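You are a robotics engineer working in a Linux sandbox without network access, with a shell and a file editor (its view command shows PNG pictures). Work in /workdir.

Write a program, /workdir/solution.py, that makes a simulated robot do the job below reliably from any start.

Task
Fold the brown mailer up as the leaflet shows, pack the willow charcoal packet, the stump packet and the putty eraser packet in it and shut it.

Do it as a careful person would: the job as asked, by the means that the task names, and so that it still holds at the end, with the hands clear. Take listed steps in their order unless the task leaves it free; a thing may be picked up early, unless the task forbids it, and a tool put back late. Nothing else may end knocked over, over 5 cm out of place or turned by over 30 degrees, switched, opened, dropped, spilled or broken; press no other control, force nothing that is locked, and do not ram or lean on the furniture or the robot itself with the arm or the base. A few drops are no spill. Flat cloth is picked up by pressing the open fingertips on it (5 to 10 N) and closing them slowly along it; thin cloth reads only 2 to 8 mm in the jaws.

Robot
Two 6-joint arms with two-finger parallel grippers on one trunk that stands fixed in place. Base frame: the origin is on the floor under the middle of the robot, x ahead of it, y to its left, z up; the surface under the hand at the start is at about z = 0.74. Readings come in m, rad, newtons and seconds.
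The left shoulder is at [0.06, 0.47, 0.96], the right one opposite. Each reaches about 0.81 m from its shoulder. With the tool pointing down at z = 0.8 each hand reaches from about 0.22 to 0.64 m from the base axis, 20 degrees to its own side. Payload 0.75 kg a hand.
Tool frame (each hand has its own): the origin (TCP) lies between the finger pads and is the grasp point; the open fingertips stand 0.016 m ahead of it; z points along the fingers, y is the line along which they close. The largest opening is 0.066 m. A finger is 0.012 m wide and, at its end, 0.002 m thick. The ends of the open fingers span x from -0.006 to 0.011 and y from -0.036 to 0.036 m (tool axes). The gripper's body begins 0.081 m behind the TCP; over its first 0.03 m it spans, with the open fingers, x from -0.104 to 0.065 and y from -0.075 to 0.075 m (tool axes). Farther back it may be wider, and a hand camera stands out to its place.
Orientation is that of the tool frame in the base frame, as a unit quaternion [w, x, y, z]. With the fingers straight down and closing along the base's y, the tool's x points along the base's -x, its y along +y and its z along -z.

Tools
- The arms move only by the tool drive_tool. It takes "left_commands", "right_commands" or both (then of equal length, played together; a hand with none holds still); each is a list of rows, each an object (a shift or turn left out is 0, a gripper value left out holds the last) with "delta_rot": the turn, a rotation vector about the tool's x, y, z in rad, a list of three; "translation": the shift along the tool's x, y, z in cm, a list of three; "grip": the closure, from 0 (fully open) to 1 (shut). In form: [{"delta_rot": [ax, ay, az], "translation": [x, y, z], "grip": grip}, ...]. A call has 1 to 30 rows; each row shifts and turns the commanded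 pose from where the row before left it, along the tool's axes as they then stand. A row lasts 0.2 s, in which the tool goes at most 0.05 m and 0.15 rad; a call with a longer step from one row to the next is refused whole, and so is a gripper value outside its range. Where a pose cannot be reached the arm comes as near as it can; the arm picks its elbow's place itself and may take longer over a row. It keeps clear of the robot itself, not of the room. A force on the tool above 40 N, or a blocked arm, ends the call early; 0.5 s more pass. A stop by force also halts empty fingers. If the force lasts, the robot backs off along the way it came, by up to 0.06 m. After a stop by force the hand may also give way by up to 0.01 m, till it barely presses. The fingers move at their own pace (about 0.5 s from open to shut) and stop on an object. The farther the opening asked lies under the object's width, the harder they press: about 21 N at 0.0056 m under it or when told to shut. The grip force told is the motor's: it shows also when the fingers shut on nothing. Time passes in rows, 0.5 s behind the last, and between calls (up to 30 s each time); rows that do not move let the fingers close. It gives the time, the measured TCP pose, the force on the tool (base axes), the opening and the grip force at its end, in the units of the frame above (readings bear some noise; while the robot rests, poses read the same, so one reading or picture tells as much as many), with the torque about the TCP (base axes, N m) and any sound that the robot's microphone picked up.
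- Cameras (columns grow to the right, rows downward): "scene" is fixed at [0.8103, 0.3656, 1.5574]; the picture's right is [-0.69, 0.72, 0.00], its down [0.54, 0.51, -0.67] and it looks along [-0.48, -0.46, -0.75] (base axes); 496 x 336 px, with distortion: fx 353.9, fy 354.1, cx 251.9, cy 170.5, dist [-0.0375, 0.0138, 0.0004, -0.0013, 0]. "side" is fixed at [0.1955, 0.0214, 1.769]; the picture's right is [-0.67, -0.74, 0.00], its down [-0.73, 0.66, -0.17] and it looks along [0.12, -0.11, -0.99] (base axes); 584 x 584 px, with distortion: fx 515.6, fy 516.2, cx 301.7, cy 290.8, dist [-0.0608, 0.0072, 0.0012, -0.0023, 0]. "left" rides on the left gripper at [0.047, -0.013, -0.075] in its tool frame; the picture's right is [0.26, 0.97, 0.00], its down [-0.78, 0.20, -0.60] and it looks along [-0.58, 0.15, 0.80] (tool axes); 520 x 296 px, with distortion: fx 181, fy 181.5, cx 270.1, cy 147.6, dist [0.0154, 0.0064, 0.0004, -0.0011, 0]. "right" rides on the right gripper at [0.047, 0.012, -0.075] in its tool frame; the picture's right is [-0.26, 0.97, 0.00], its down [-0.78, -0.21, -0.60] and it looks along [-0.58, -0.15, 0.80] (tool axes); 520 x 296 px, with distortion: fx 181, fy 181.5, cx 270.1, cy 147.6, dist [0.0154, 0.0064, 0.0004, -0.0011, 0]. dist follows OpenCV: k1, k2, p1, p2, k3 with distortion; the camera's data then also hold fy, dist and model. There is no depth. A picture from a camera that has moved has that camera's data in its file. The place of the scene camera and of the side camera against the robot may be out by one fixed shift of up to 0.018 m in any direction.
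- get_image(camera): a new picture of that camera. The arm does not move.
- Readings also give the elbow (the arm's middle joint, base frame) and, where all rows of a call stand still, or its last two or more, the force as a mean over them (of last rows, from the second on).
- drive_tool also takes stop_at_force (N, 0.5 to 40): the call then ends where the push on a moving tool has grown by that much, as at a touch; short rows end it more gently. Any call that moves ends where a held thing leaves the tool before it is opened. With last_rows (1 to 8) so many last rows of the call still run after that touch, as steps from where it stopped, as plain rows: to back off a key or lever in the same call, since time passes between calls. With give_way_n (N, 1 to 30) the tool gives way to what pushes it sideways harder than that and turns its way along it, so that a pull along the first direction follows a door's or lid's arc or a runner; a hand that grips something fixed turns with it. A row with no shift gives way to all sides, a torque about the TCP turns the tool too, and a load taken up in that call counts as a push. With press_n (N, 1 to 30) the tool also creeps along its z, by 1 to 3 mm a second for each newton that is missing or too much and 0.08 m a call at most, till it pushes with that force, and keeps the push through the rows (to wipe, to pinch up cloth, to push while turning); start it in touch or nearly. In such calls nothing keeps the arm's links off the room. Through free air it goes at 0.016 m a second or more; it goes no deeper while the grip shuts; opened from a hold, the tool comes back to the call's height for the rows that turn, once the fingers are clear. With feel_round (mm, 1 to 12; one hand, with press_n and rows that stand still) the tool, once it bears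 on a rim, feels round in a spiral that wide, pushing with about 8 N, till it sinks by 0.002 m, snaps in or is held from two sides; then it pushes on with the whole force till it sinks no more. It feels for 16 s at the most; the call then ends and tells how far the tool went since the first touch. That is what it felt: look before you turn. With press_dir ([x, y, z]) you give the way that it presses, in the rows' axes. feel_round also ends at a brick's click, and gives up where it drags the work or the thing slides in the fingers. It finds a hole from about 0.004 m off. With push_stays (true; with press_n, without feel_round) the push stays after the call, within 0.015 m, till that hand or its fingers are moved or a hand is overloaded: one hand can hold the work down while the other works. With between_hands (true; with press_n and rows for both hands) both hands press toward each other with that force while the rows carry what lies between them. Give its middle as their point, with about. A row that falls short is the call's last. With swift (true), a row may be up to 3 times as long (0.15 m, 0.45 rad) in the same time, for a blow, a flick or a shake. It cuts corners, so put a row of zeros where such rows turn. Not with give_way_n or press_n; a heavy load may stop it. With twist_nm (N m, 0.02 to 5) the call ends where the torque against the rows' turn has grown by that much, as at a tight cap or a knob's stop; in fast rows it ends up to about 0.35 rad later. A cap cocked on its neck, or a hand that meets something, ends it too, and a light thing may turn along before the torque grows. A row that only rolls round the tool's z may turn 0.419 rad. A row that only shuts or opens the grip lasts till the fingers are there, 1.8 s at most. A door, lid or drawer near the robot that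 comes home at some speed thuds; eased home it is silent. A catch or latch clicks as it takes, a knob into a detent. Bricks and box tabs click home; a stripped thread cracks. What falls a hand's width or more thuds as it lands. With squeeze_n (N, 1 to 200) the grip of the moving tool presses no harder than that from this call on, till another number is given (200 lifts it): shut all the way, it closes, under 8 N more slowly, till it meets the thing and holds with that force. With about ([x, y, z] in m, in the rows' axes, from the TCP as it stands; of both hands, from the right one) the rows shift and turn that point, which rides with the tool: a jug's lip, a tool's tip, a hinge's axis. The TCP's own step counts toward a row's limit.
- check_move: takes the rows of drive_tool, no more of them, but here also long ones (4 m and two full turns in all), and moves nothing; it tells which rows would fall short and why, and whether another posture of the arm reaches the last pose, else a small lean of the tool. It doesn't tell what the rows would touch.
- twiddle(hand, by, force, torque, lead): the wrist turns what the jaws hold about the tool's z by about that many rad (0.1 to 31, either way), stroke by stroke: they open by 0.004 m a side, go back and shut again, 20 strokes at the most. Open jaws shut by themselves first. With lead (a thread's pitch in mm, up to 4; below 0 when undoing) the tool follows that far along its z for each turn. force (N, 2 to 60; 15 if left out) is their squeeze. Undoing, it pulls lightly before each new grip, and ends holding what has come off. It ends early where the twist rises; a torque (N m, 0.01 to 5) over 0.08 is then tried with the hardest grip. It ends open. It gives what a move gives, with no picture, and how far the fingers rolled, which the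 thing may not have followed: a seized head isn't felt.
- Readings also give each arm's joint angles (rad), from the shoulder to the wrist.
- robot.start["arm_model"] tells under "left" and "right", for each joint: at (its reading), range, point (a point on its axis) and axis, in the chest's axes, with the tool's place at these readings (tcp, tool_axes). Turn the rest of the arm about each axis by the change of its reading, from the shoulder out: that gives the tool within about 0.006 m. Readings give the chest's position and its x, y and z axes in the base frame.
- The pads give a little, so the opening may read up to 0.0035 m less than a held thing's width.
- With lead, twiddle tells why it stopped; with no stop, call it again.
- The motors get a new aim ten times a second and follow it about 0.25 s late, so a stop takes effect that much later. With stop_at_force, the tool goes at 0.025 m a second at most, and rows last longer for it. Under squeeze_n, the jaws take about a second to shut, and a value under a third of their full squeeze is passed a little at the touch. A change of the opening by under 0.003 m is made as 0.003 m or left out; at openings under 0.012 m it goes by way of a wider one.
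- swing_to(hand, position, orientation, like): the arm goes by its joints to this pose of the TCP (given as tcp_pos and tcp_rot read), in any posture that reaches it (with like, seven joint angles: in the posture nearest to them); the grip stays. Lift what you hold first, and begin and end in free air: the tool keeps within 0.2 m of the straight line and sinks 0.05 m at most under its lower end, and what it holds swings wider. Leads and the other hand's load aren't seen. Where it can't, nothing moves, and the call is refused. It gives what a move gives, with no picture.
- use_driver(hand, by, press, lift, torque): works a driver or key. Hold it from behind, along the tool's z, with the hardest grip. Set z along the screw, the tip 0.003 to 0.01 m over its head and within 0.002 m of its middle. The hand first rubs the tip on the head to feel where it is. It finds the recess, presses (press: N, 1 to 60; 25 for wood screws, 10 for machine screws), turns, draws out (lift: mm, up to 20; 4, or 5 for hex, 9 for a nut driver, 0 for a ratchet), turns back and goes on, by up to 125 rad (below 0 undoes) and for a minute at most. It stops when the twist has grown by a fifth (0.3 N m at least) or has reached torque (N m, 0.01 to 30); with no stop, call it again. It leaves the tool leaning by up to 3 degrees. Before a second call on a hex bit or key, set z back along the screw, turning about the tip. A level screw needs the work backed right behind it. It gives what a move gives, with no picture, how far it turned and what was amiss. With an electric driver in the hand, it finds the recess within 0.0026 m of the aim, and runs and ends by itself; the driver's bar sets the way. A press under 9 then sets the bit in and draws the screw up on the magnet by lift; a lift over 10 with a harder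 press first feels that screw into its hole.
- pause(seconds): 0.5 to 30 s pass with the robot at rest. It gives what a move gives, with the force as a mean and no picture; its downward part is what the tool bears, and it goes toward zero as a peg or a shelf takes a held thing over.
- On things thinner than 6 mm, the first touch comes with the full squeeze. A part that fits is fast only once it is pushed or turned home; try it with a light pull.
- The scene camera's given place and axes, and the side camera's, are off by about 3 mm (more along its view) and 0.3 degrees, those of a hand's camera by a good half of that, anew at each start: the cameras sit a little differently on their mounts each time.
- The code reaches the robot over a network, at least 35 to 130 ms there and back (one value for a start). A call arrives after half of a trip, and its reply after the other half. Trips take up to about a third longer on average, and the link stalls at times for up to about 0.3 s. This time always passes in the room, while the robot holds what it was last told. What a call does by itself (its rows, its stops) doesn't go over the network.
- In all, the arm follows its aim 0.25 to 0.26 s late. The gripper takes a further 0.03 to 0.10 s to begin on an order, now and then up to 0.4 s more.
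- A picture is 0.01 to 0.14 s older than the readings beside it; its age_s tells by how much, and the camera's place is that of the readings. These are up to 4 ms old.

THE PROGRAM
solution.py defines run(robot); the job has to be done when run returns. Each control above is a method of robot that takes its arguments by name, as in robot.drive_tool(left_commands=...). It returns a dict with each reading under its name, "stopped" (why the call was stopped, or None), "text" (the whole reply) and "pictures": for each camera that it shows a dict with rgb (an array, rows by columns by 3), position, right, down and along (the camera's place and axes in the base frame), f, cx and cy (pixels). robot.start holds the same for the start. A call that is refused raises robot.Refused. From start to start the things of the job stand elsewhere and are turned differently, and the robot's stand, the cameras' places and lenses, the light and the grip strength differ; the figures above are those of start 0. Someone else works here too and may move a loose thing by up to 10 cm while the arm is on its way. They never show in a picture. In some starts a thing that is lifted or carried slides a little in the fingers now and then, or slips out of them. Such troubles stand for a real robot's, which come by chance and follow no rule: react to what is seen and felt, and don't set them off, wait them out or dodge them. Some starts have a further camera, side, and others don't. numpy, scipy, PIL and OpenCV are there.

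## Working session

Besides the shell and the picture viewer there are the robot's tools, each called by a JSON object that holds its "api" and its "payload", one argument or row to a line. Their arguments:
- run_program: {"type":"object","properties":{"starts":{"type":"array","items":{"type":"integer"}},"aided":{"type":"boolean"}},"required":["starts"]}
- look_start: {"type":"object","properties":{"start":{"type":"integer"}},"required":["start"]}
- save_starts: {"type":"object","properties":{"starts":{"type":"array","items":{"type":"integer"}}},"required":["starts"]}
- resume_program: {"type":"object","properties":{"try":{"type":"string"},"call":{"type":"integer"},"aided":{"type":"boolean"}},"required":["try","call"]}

Start 0 reads:
t: 0.0
left_tcp_pos: [0.3378, 0.1003, 0.9783]
left_tcp_rot: [-0.005, 0.002, 1.0, 0.007]
left_contact_force: [0.0, -0.2, -0.9]
left_ft_torque: [-0.01, -0.01, 0.01]
left_gripper_width: 0.066
left_grip_force: 0.1
left_joint angles: [0.927, 0.387, 0.0, 1.309, 0.0, 1.464, 0.922]
left_elbow: [0.1612, 0.3351, 1.2151]
right_tcp_pos: [0.4259, -0.2835, 1.0353]
right_tcp_rot: [-0.008, -0.002, 1.0, -0.003]
right_contact_force: [0.6, -0.7, 0.3]
right_ft_torque: [-0.02, 0.0, 0.0]
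right_gripper_width: 0.066
right_grip_force: 0.1
right_joint angles: [0.469, 0.185, 0.0, 1.414, 0.003, 1.559, 0.466]
right_elbow: [0.1619, -0.4179, 1.244]
chest position: [0.0003, -0.0, 0.96]
chest axes: [[1.0, 0.0, 0.0], [0.0, 1.0, 0.0], [0.0, 0.0, 1.0]]
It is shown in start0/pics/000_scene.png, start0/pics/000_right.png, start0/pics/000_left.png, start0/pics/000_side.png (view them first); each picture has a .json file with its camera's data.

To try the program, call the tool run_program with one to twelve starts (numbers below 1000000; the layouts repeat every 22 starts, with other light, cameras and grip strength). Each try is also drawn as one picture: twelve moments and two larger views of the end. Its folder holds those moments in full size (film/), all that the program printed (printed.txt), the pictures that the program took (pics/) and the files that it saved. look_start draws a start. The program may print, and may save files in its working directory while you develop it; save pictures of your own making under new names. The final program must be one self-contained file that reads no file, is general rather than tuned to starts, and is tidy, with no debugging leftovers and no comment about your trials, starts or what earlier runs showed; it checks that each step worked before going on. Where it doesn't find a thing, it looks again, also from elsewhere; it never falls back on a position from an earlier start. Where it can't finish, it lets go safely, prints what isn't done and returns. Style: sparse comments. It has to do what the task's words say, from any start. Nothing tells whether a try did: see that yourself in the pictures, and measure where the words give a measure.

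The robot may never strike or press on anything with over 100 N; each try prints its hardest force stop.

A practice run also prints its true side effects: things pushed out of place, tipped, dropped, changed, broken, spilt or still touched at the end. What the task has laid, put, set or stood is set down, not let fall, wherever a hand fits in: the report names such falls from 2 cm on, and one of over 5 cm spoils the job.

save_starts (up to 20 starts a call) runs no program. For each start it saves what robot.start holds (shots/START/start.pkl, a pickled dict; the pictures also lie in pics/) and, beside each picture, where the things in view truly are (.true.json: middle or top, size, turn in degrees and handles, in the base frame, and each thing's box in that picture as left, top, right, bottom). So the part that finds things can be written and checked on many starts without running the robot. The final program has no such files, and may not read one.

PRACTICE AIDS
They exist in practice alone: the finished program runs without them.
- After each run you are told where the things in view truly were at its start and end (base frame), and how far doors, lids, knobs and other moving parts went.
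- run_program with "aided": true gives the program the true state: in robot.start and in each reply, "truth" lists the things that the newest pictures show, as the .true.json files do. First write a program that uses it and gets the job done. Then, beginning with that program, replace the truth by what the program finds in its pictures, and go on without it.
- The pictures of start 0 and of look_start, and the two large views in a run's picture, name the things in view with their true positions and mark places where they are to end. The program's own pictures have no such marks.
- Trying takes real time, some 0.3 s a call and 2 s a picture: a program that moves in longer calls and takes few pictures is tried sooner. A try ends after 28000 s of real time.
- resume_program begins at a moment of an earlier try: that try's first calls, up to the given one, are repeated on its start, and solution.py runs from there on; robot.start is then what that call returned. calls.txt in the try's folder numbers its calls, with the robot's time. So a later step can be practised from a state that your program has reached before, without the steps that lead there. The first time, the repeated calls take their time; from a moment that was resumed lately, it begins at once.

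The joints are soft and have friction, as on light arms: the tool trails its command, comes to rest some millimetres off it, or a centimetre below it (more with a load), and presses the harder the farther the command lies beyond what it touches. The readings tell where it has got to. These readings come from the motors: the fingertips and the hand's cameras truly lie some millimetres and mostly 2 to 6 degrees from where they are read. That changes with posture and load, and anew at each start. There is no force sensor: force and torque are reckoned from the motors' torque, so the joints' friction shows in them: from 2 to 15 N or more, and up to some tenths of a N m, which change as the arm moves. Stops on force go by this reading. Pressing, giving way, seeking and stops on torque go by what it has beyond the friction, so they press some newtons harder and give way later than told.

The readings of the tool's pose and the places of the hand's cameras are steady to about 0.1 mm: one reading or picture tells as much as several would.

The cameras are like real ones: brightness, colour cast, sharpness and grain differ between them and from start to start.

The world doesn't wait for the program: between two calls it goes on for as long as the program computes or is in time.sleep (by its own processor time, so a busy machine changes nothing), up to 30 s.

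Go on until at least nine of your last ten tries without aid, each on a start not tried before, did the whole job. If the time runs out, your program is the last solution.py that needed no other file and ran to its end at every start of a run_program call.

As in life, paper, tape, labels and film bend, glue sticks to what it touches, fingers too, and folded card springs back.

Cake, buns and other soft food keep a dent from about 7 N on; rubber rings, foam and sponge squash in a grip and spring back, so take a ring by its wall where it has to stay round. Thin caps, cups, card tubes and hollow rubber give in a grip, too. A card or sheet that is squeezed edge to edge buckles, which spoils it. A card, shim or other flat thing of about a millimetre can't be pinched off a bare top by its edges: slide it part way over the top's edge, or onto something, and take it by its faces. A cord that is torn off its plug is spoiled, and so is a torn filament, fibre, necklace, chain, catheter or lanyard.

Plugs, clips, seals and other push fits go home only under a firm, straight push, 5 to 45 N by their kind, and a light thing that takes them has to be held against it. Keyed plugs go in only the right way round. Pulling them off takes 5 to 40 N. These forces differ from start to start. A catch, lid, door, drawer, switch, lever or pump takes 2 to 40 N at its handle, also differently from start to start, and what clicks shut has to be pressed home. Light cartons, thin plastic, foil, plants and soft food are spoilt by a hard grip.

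```bash
cd /workdir; ls -laR . | head -60; nproc; free -g; python3 -V
```

```text
.:
total 16
drwxr-xr-x  4 agent agent 4096 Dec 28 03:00 .
drwxr-xr-x 22 root  root  4096 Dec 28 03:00 ..
drwxr-xr-x  2 agent agent 4096 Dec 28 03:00 pics
drwxr-xr-x  3 agent agent 4096 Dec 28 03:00 start0

./pics:
total 8
drwxr-xr-x 2 agent agent 4096 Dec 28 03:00 .
drwxr-xr-x 4 agent agent 4096 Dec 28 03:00 ..

./start0:
total 12
drwxr-xr-x 3 agent agent 4096 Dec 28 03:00 .
drwxr-xr-x 4 agent agent 4096 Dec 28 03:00 ..
drwxr-xr-x 2 agent agent 4096 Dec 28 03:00 pics

./start0/pics:
total 1200
drwxr-xr-x 2 agent agent   4096 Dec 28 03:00 .
drwxr-xr-x 3 agent agent   4096 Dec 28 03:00 ..
-rw-r--r-- 1 agent agent    275 Jan  1  1970 000_left.json
-rw-r--r-- 1 agent agent 204462 Jan  1  1970 000_left.png
-rw-r--r-- 1 agent agent    278 Jan  1  1970 000_right.json
-rw-r--r-- 1 agent agent 173530 Jan  1  1970 000_right.png
-rw-r--r-- 1 agent agent    276 Jan  1  1970 000_scene.json
-rw-r--r-- 1 agent agent 267181 Jan  1  1970 000_scene.png
-rw-r--r-- 1 agent agent    276 Jan  1  1970 000_side.json
-rw-r--r-- 1 agent agent 552308 Jan  1  1970 000_side.png
2
               total        used        free      shared  buff/cache   available
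Mem:               3           0           3           0           0           3
Swap:              0           0           0
Python 3.13.15
```

View /workdir/start0/pics/000_scene.png

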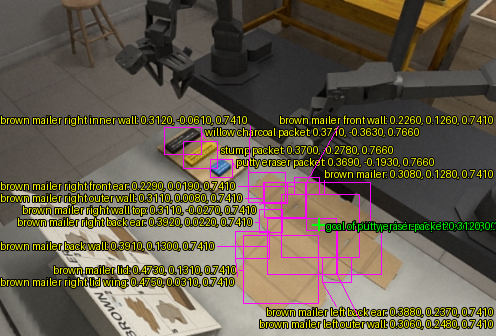

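View /workdir/start0/pics/000_side.png

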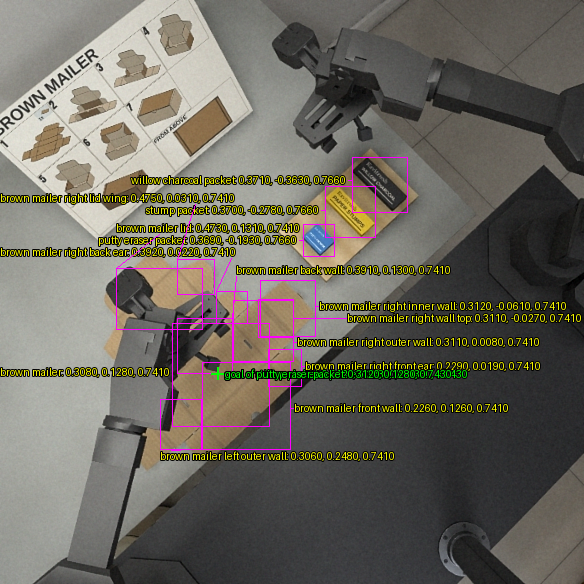

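View /workdir/start0/pics/000_left.png

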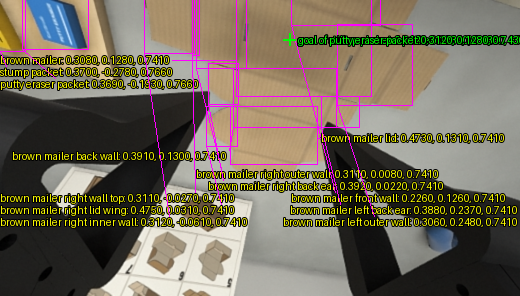

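View /workdir/start0/pics/000_right.png

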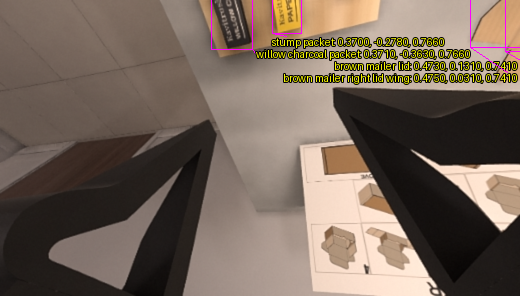

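{"api": "save_starts", "payload": {
  "starts": [0,1,2,3,4,5,6,7,8,9,10,11,12,13,14,15,16,17,18,19]
}}

```text
shots/0: start.pkl, pics/000_scene.true.json, pics/000_right.true.json, pics/000_left.true.json, pics/000_side.true.json
shots/1: start.pkl, pics/000_scene.true.json, pics/000_right.true.json, pics/000_left.true.json, pics/000_side.true.json
shots/2: start.pkl, pics/000_scene.true.json, pics/000_right.true.json, pics/000_left.true.json, pics/000_side.true.json
shots/3: start.pkl, pics/000_scene.true.json, pics/000_right.true.json, pics/000_left.true.json, pics/000_side.true.json
shots/4: start.pkl, pics/000_scene.true.json, pics/000_right.true.json, pics/000_left.true.json, pics/000_side.true.json
shots/5: start.pkl, pics/000_scene.true.json, pics/000_right.true.json, pics/000_left.true.json, pics/000_side.true.json
shots/6: start.pkl, pics/000_scene.true.json, pics/000_right.true.json, pics/000_left.true.json, pics/000_side.true.json
shots/7: start.pkl, pics/000_scene.true.json, pics/000_right.true.json, pics/000_left.true.json, pics/000_side.true.json
shots/8: start.pkl, pics/000_scene.true.json, pics/000_right.true.json, pics/000_left.true.json, pics/000_side.true.json
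shots/9: start.pkl, pics/000_scene.true.json, pics/000_right.true.json, pics/000_left.true.json, pics/000_side.true.json
shots/10: start.pkl, pics/000_scene.true.json, pics/000_right.true.json, pics/000_left.true.json, pics/000_side.true.json
shots/11: start.pkl, pics/000_scene.true.json, pics/000_right.true.json, pics/000_left.true.json, pics/000_side.true.json
shots/12: start.pkl, pics/000_scene.true.json, pics/000_right.true.json, pics/000_left.true.json, pics/000_side.true.json
shots/13: start.pkl, pics/000_scene.true.json, pics/000_right.true.json, pics/000_left.true.json, pics/000_side.true.json
shots/14: start.pkl, pics/000_scene.true.json, pics/000_right.true.json, pics/000_left.true.json, pics/000_side.true.json
shots/15: start.pkl, pics/000_scene.true.json, pics/000_right.true.json, pics/000_left.true.json, pics/000_side.true.json
shots/16: start.pkl, pics/000_scene.true.json, pics/000_right.true.json, pics/000_left.true.json, pics/000_side.true.json
shots/17: start.pkl, pics/000_scene.true.json, pics/000_right.true.json, pics/000_left.true.json, pics/000_side.true.json
shots/18: start.pkl, pics/000_scene.true.json, pics/000_right.true.json, pics/000_left.true.json, pics/000_side.true.json
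shots/19: start.pkl, pics/000_scene.true.json, pics/000_right.true.json, pics/000_left.true.json, pics/000_side.true.json
```

```bash
cd /workdir; cat start0/pics/*.json; pip list 2>/dev/null
```

```text
{"position": [0.2907, 0.0873, 1.0543], "right": [-0.2515, 0.9677, 0.0163], "down": [0.7826, 0.1935, 0.5917], "along": [0.5695, 0.1615, -0.806], "f": 181.0, "cx": 270.1, "cy": 147.6, "fy": 181.5, "dist": [0.0154, 0.0064, 0.0004, -0.0011, 0], "model": "radial", "age_s": 0.052}{"position": [0.3789, -0.2699, 1.1106], "right": [0.2529, 0.9675, -0.0087], "down": [0.7852, -0.1999, 0.5861], "along": [0.5653, -0.1551, -0.8102], "f": 181.0, "cx": 270.1, "cy": 147.6, "fy": 181.5, "dist": [0.0154, 0.0064, 0.0004, -0.0011, 0], "model": "radial", "age_s": 0.03}{"position": [0.8103, 0.3656, 1.5574], "right": [-0.6891, 0.7247, 0.0], "down": [0.5412, 0.5146, -0.6651], "along": [-0.482, -0.4583, -0.7468], "f": 353.9, "cx": 251.9, "cy": 170.5, "fy": 354.1, "dist": [-0.0375, 0.0138, 0.0004, -0.0013, 0], "model": "radial", "age_s": 0.043}{"position": [0.1955, 0.0214, 1.769], "right": [-0.669, -0.7433, 0.0], "down": [-0.7328, 0.6596, -0.1673], "along": [0.1244, -0.1119, -0.9859], "f": 515.6, "cx": 301.7, "cy": 290.8, "fy": 516.2, "dist": [-0.0608, 0.0072, 0.0012, -0.0023, 0], "model": "radial", "age_s": 0.029}
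```

```bash
cd /workdir; ls shots/0 shots/0/pics; cat shots/0/pics/000_side.true.json; echo; python3 -c "
import pickle
s=pickle.load(open('shots/0/start.pkl','rb'))
for k,v in s.items():
    if k=='pictures':
        for c,p in v.items(): print(c,{a:(b.shape if a=='rgb' else b) for a,b in p.items()})
    else: print(k,repr(v))
"; python3 -c "
import numpy, scipy, cv2, PIL; print(numpy.__version__, scipy.__version__, cv2.__version__, PIL.__version__)"; python3 -c "import matplotlib"; python3 -c "import mujoco"; which gcc g++ cc
```

```text
shots/0:
pics
start.pkl

shots/0/pics:
000_left.json
000_left.png
000_left.true.json
000_right.json
000_right.png
000_right.true.json
000_scene.json
000_scene.png
000_scene.true.json
000_side.json
000_side.png
000_side.true.json
{"time_s": 0.0, "things": [{"name": "brown mailer", "centre": [0.308, 0.128, 0.741], "size": [0.176, 0.103, 0.003], "yaw": -89.0, "tilt": 0, "foot_top_z": [0.74, 0.743], "box": [172, 323, 269, 426]}, {"name": "willow charcoal packet", "centre": [0.371, -0.363, 0.766], "size": [0.115, 0.04, 0.016], "yaw": -179.0, "tilt": 0, "foot_top_z": [0.758, 0.774], "box": [352, 157, 407, 212]}, {"name": "brown mailer inside", "top": [0.312, 0.128, 0.743], "size": [0.132, 0.076], "yaw": -89.0}, {"name": "stump packet", "centre": [0.37, -0.278, 0.766], "size": [0.105, 0.036, 0.016], "yaw": -179.0, "tilt": 0, "foot_top_z": [0.758, 0.774], "box": [325, 186, 375, 237]}, {"name": "putty eraser packet", "centre": [0.369, -0.193, 0.766], "size": [0.05, 0.04, 0.016], "yaw": -179.0, "tilt": 0, "foot_top_z": [0.758, 0.774], "box": [303, 224, 334, 256]}, {"name": "brown mailer back wall", "centre": [0.391, 0.13, 0.741], "moves": "turns", "axis": [0.02, -1.0, 0.0], "pivot": [0.36, 0.129, 0.741], "now": -0.0, "shut_open": [90.0, 0.0],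 "box": [177, 318, 232, 373]}, {"name": "brown mailer right outer wall", "centre": [0.311, 0.008, 0.741], "moves": "turns", "axis": [-1.0, -0.02, 0.0], "pivot": [0.31, 0.04, 0.741], "now": -0.0, "shut_open": [90.0, 0.0], "box": [233, 300, 293, 361]}, {"name": "brown mailer right back ear", "centre": [0.392, 0.022, 0.741], "handles": [[0.389, 0.005, 0.741]], "moves": "turns", "axis": [-1.0, -0.02, 0.0], "pivot": [0.394, 0.045, 0.741], "now": 0.0, "shut_open": [90.0, 0.0], "box": [216, 291, 247, 323]}, {"name": "brown mailer front wall", "centre": [0.226, 0.126, 0.741], "moves": "turns", "axis": [-0.02, 1.0, 0.0], "pivot": [0.257, 0.127, 0.741], "now": 0.0, "shut_open": [90.0, 0.0], "box": [202, 362, 290, 449]}, {"name": "brown mailer right wall top", "centre": [0.311, -0.027, 0.741], "moves": "turns", "axis": [-1.0, -0.02, 0.0], "pivot": [0.311, -0.023, 0.741], "now": -0.0, "shut_open": [90.0, 0.0], "box": [258, 299, 293, 337]}, {"name": "brown mailer right front ear", "centre": [0.229, 0.019, 0.741], "handles": [[0.233, 0.002, 0.741]], "moves": "turns", "axis": [-1.0, -0.02, 0.0], "pivot": [0.226, 0.041, 0.741], "now": -0.0, "shut_open": [90.0, 0.0], "box": [268, 349, 301, 386]}, {"name": "brown mailer lid", "centre": [0.473, 0.131, 0.741], "moves": "turns", "axis": [0.02, -1.0, 0.0], "pivot": [0.423, 0.13, 0.741], "now": -0.0, "shut_open": [90.0, 0.0], "box": [116, 268, 202, 329]}, {"name": "brown mailer left back ear", "centre": [0.388, 0.237, 0.741], "handles": [[0.384, 0.254, 0.741]], "moves": "turns", "axis": [1.0, 0.02, 0.0], "pivot": [0.39, 0.214, 0.741], "now": 0.0, "shut_open": [90.0, 0.0]}, {"name": "brown mailer left outer wall", "centre": [0.306, 0.248, 0.741], "moves": "turns", "axis": [1.0, 0.02, 0.0], "pivot": [0.307, 0.216, 0.741], "now": -0.0, "shut_open":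 [90.0, 0.0], "box": [160, 399, 201, 449]}, {"name": "brown mailer right lid wing", "centre": [0.475, 0.031, 0.741], "handles": [[0.485, 0.008, 0.741]], "moves": "turns", "axis": [-1.0, -0.02, 0.0], "pivot": [0.473, 0.054, 0.741], "now": 0.0, "shut_open": [90.0, 0.0], "box": [177, 259, 214, 294]}, {"name": "brown mailer right inner wall", "centre": [0.312, -0.061, 0.741], "handles": [[0.313, -0.084, 0.741]], "moves": "turns", "axis": [-1.0, -0.02, 0.0], "pivot": [0.311, -0.03, 0.741], "now": -0.0, "shut_open": [90.0, 0.0], "box": [260, 280, 315, 336]}]}
stopped None
text 't: 0.0\nleft_tcp_pos: [0.3378, 0.1003, 0.9783]\nleft_tcp_rot: [-0.005, 0.002, 1.0, 0.007]\nleft_contact_force: [0.0, -0.2, -0.9]\nleft_ft_torque: [-0.01, -0.01, 0.01]\nleft_gripper_width: 0.066\nleft_grip_force: 0.1\nleft_joint angles: [0.927, 0.387, 0.0, 1.309, 0.0, 1.464, 0.922]\nleft_elbow: [0.1612, 0.3351, 1.2151]\nright_tcp_pos: [0.4259, -0.2835, 1.0353]\nright_tcp_rot: [-0.008, -0.002, 1.0, -0.003]\nright_contact_force: [0.6, -0.7, 0.3]\nright_ft_torque: [-0.02, 0.0, 0.0]\nright_gripper_width: 0.066\nright_grip_force: 0.1\nright_joint angles: [0.469, 0.185, 0.0, 1.414, 0.003, 1.559, 0.466]\nright_elbow: [0.1619, -0.4179, 1.244]\nchest position: [0.0003, -0.0, 0.96]\nchest axes: [[1.0, 0.0, 0.0], [0.0, 1.0, 0.0], [0.0, 0.0, 1.0]]'
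t 0.0
left_tcp_pos [0.3378, 0.1003, 0.9783]
left_tcp_rot [-0.005, 0.002, 1.0, 0.007]
left_contact_force [0.0, -0.2, -0.9]
left_ft_torque [-0.01, -0.01, 0.01]
left_gripper_width 0.066
left_grip_force 0.1
left_joint angles [0.927, 0.387, 0.0, 1.309, 0.0, 1.464, 0.922]
left_elbow [0.1612, 0.3351, 1.2151]
right_tcp_pos [0.4259, -0.2835, 1.0353]
right_tcp_rot [-0.008, -0.002, 1.0, -0.003]
right_contact_force [0.6, -0.7, 0.3]
right_ft_torque [-0.02, 0.0, 0.0]
right_gripper_width 0.066
right_grip_force 0.1
right_joint angles [0.469, 0.185, 0.0, 1.414, 0.003, 1.559, 0.466]
right_elbow [0.1619, -0.4179, 1.244]
chest position [0.0003, -0.0, 0.96]
chest axes [[1.0, 0.0, 0.0], [0.0, 1.0, 0.0], [0.0, 0.0, 1.0]]
scene {'position': array([0.8103, 0.3656, 1.5574]), 'right': array([-0.6891,  0.7247,  0.    ]), 'down': array([ 0.5412,  0.5146, -0.6651]), 'along': array([-0.482 , -0.4583, -0.7468]), 'f': 353.9, 'cx': 251.9, 'cy': 170.5, 'fy': 354.1, 'dist': array([-0.0375,  0.0138,  0.0004, -0.0013,  0.    ]), 'model': 'radial', 'age_s': 0.043, 'rgb': (336, 496, 3)}
right {'position': array([ 0.3789, -0.2699,  1.1106]), 'right': array([ 0.2529,  0.9675, -0.0087]), 'down': array([ 0.7852, -0.1999,  0.5861]), 'along': array([ 0.5653, -0.1551, -0.8102]), 'f': 181.0, 'cx': 270.1, 'cy': 147.6, 'fy': 181.5, 'dist': array([ 0.0154,  0.0064,  0.0004, -0.0011,  0.    ]), 'model': 'radial', 'age_s': 0.03, 'rgb': (296, 520, 3)}
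left {'position': array([0.2907, 0.0873, 1.0543]), 'right': array([-0.2515,  0.9677,  0.0163]), 'down': array([0.7826, 0.1935, 0.5917]), 'along': array([ 0.5695,  0.1615, -0.806 ]), 'f': 181.0, 'cx': 270.1, 'cy': 147.6, 'fy': 181.5, 'dist': array([ 0.0154,  0.0064,  0.0004, -0.0011,  0.    ]), 'model': 'radial', 'age_s': 0.052, 'rgb': (296, 520, 3)}
side {'position': array([0.1955, 0.0214, 1.769 ]), 'right': array([-0.669 , -0.7433,  0.    ]), 'down': array([-0.7328,  0.6596, -0.1673]), 'along': array([ 0.1244, -0.1119, -0.9859]), 'f': 515.6, 'cx': 301.7, 'cy': 290.8, 'fy': 516.2, 'dist': array([-0.0608,  0.0072,  0.0012, -0.0023,  0.    ]), 'model': 'radial', 'age_s': 0.029, 'rgb': (584, 584, 3)}
arm_model {'left': {'at': [0.92625, 0.38694, 0.0, 1.30917, 0.0, 1.46381, 0.92136], 'range': [[-3.05433, 3.05433], [-1.81514, 1.22173], [0.0, 0.0], [0.03491, 3.10669], [-3.05433, 3.05433], [-1.8326, 2.19911], [-3.05433, 3.05433]], 'point': [[0.06, 0.47, -0.048], [0.06, 0.47, 0.0], [0.06, 0.47, 0.0], [0.1611, 0.3354, 0.2554], [0.2804, 0.1768, 0.2304], [0.34, 0.0975, 0.2179], [0.3388, 0.099, 0.1132]], 'axis': [[0.0, 0.0, -1.0], [0.7994, 0.6008, 0.0], [0.0, 0.0, 0.0], [0.7994, 0.6008, 0.0], [-0.5961, 0.7931, 0.1249], [0.7994, 0.6008, -0.0001], [0.0109, -0.0145, 0.9998]], 'slides': [False, False, False, False, False, False, False], 'tcp': [0.3379, 0.1004, 0.0182], 'tool_axes': [[-0.9999, 0.0041, 0.0102], [0.0042, 0.9999, 0.0144], [-0.0102, 0.0145, -0.9998]]}, 'right': {'at': [0.46984, 0.18553, 0.0, 1.41424, 0.00297, 1.55823, 0.46565], 'range': [[-3.05433, 3.05433], [-1.81514, 1.22173], [0.0, 0.0], [0.03491, 3.10669], [-3.05433, 3.05433], [-1.8326, 2.19911], [-3.05433, 3.05433]], 'point': [[0.06, -0.47, -0.0481], [0.06, -0.47, 0.0], [0.06, -0.47, 0.0], [0.1615, -0.4184, 0.2839], [0.3398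, -0.3279, 0.2781], [0.4289, -0.2827, 0.2752], [0.4272, -0.2832, 0.1704]], 'axis': [[0.0, 0.0, 1.0], [-0.4528, 0.8916, 0.0], [0.0, 0.0, 0.0], [-0.4528, 0.8916, 0.0], [0.8913, 0.4526, -0.029], [-0.4527, 0.8917, 0.003], [-0.0159, -0.0048, -0.9999]], 'slides': [False, False, False, False, False, False, False], 'tcp': [0.4258, -0.2836, 0.0755], 'tool_axes': [[-0.9999, -0.0033, 0.0152], [-0.0034, 1.0, -0.0047], [-0.0151, -0.0048, -0.9999]]}}
2.3.5 1.16.1 4.12.0 12.3.0Traceback (most recent call last):
  File "<string>", line 1, in <module>
    import matplotlib
ModuleNotFoundError: No module named 'matplotlib'
which: no gcc in (/usr/local/sbin:/usr/local/bin:/usr/sbin:/usr/bin:/sbin:/bin)
which: no g++ in (/usr/local/sbin:/usr/local/bin:/usr/sbin:/usr/bin:/sbin:/bin)
which: no cc in (/usr/local/sbin:/usr/local/bin:/usr/sbin:/usr/bin:/sbin:/bin)
```

```bash
cd /workdir; mkdir -p dev v; cat > dev/mont.py <<'E'
import sys,cv2,numpy as np
def mont(files,out,cols=4,scale=1.0,labels=None):
    ims=[cv2.imread(f) if isinstance(f,str) else f for f in files]
    ims=[cv2.resize(i,None,fx=scale,fy=scale,interpolation=cv2.INTER_AREA if scale<1 else cv2.INTER_CUBIC) for i in ims]
    h=max(i.shape[0] for i in ims); w=max(i.shape[1] for i in ims)
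    rows=(len(ims)+cols-1)//cols
    M=np.zeros((rows*h,cols*w,3),np.uint8)
    for k,i in enumerate(ims):
        r,c=divmod(k,cols); M[r*h:r*h+i.shape[0],c*w:c*w+i.shape[1]]=i
        lab=labels[k] if labels else (files[k].split('/')[-1] if isinstance(files[k],str) else str(k))
        cv2.putText(M,str(lab),(c*w+3,r*h+14),0,0.45,(0,255,255),1)
    cv2.imwrite(out,M)
if __name__=='__main__':
    mont(sys.argv[4:],sys.argv[1],int(sys.argv[2]),float(sys.argv[3]))
E
python3 - <<'E'
import sys; sys.path.insert(0,'dev')
from mont import mont
import cv2
mont([f'shots/{i}/pics/000_scene.png' for i in range(12)],'v/a.png',3,1.0,list(range(12)))
mont([f'shots/{i}/pics/000_scene.png' for i in range(12,20)],'v/b.png',3,1.0,list(range(12,20)))
im=cv2.imread('shots/0/pics/000_side.png'); cv2.imwrite('v/c.png',cv2.resize(im,None,fx=2.4,fy=2.4,interpolation=cv2.INTER_CUBIC))
E
```

```text
(no output)
```

View /workdir/v/a.png

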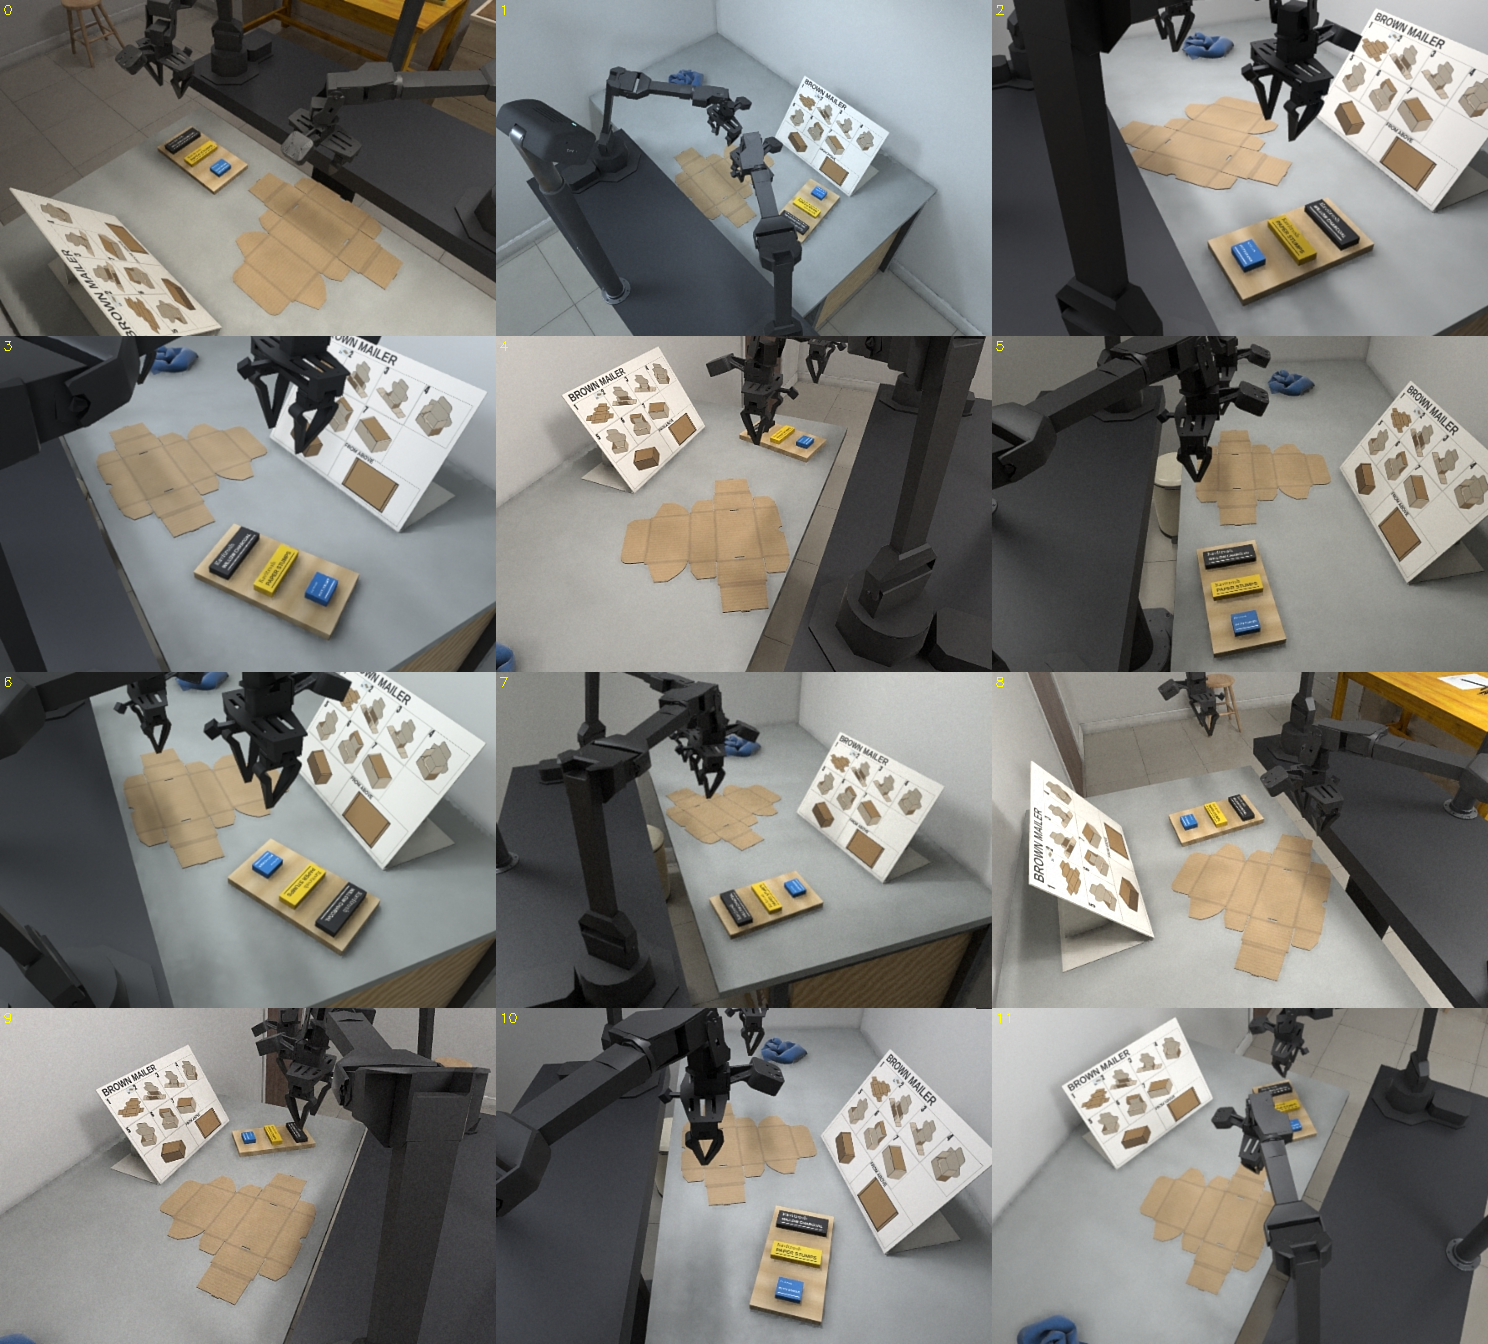

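View /workdir/v/b.png

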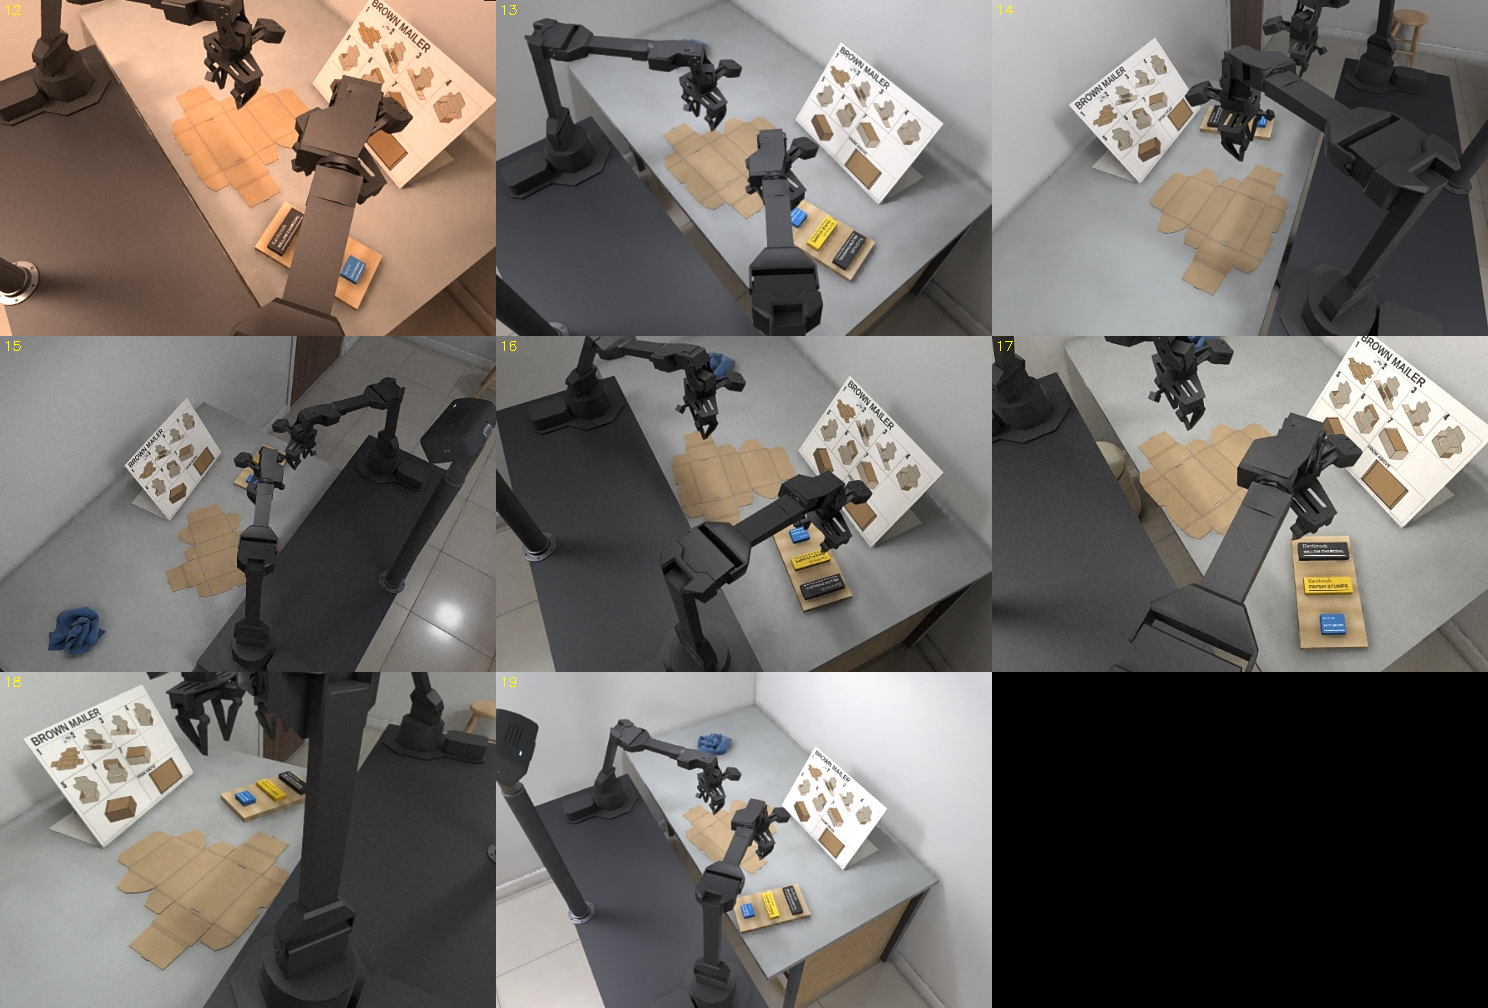

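View /workdir/v/c.png

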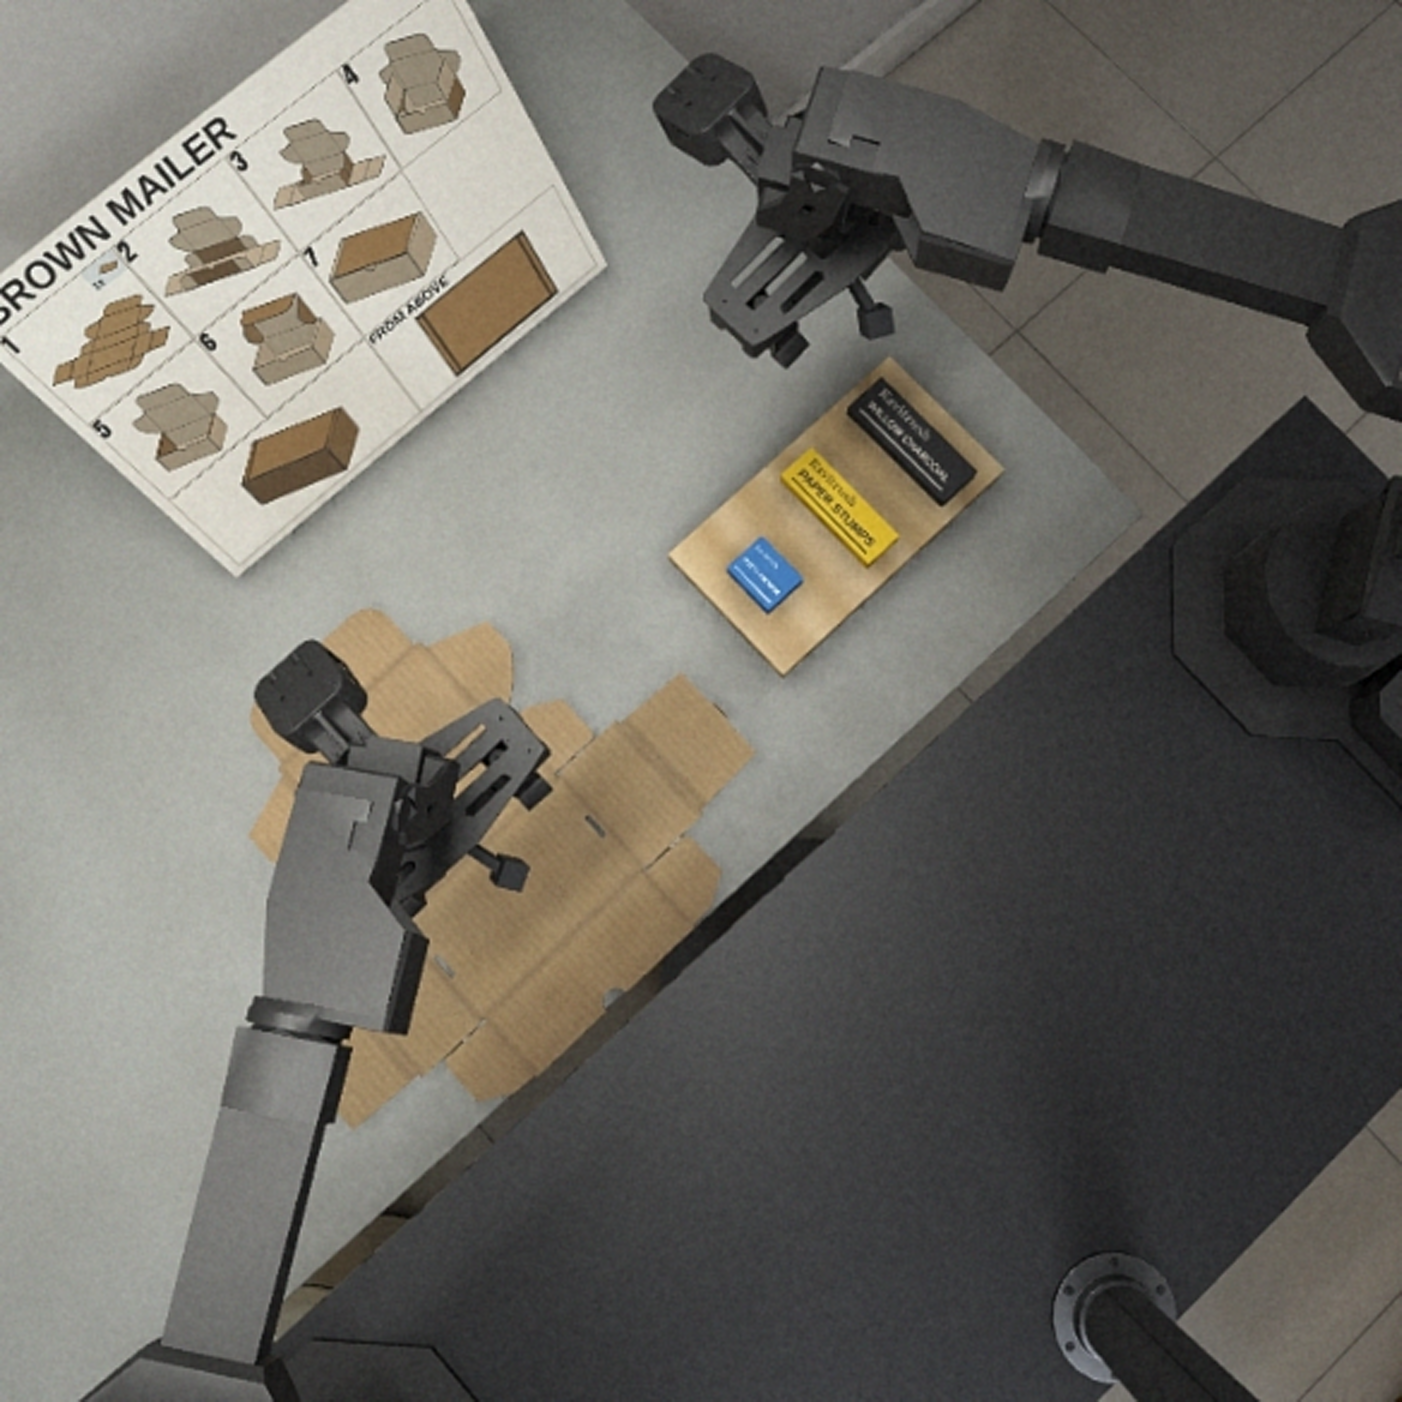

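{"api": "save_starts", "payload": {
  "starts": [20,21,22,23,24,25,26,27,28,29,30,31,32,33,34,35,36,37,38,39]
}}

```text
shots/20: start.pkl, pics/000_scene.true.json, pics/000_right.true.json, pics/000_left.true.json, pics/000_side.true.json
shots/21: start.pkl, pics/000_scene.true.json, pics/000_right.true.json, pics/000_left.true.json, pics/000_side.true.json
shots/22: start.pkl, pics/000_scene.true.json, pics/000_right.true.json, pics/000_left.true.json, pics/000_side.true.json
shots/23: start.pkl, pics/000_scene.true.json, pics/000_right.true.json, pics/000_left.true.json, pics/000_side.true.json
shots/24: start.pkl, pics/000_scene.true.json, pics/000_right.true.json, pics/000_left.true.json, pics/000_side.true.json
shots/25: start.pkl, pics/000_scene.true.json, pics/000_right.true.json, pics/000_left.true.json, pics/000_side.true.json
shots/26: start.pkl, pics/000_scene.true.json, pics/000_right.true.json, pics/000_left.true.json, pics/000_side.true.json
shots/27: start.pkl, pics/000_scene.true.json, pics/000_right.true.json, pics/000_left.true.json, pics/000_side.true.json
shots/28: start.pkl, pics/000_scene.true.json, pics/000_right.true.json, pics/000_left.true.json, pics/000_side.true.json
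shots/29: start.pkl, pics/000_scene.true.json, pics/000_right.true.json, pics/000_left.true.json, pics/000_side.true.json
shots/30: start.pkl, pics/000_scene.true.json, pics/000_right.true.json, pics/000_left.true.json, pics/000_side.true.json
shots/31: start.pkl, pics/000_scene.true.json, pics/000_right.true.json, pics/000_left.true.json, pics/000_side.true.json
shots/32: start.pkl, pics/000_scene.true.json, pics/000_right.true.json, pics/000_left.true.json, pics/000_side.true.json
shots/33: start.pkl, pics/000_scene.true.json, pics/000_right.true.json, pics/000_left.true.json, pics/000_side.true.json
shots/34: start.pkl, pics/000_scene.true.json, pics/000_right.true.json, pics/000_left.true.json, pics/000_side.true.json
shots/35: start.pkl, pics/000_scene.true.json, pics/000_right.true.json, pics/000_left.true.json, pics/000_side.true.json
shots/36: start.pkl, pics/000_scene.true.json, pics/000_right.true.json, pics/000_left.true.json, pics/000_side.true.json
shots/37: start.pkl, pics/000_scene.true.json, pics/000_right.true.json, pics/000_left.true.json, pics/000_side.true.json
shots/38: start.pkl, pics/000_scene.true.json, pics/000_right.true.json, pics/000_left.true.json, pics/000_side.true.json
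shots/39: start.pkl, pics/000_scene.true.json, pics/000_right.true.json, pics/000_left.true.json, pics/000_side.true.json
```

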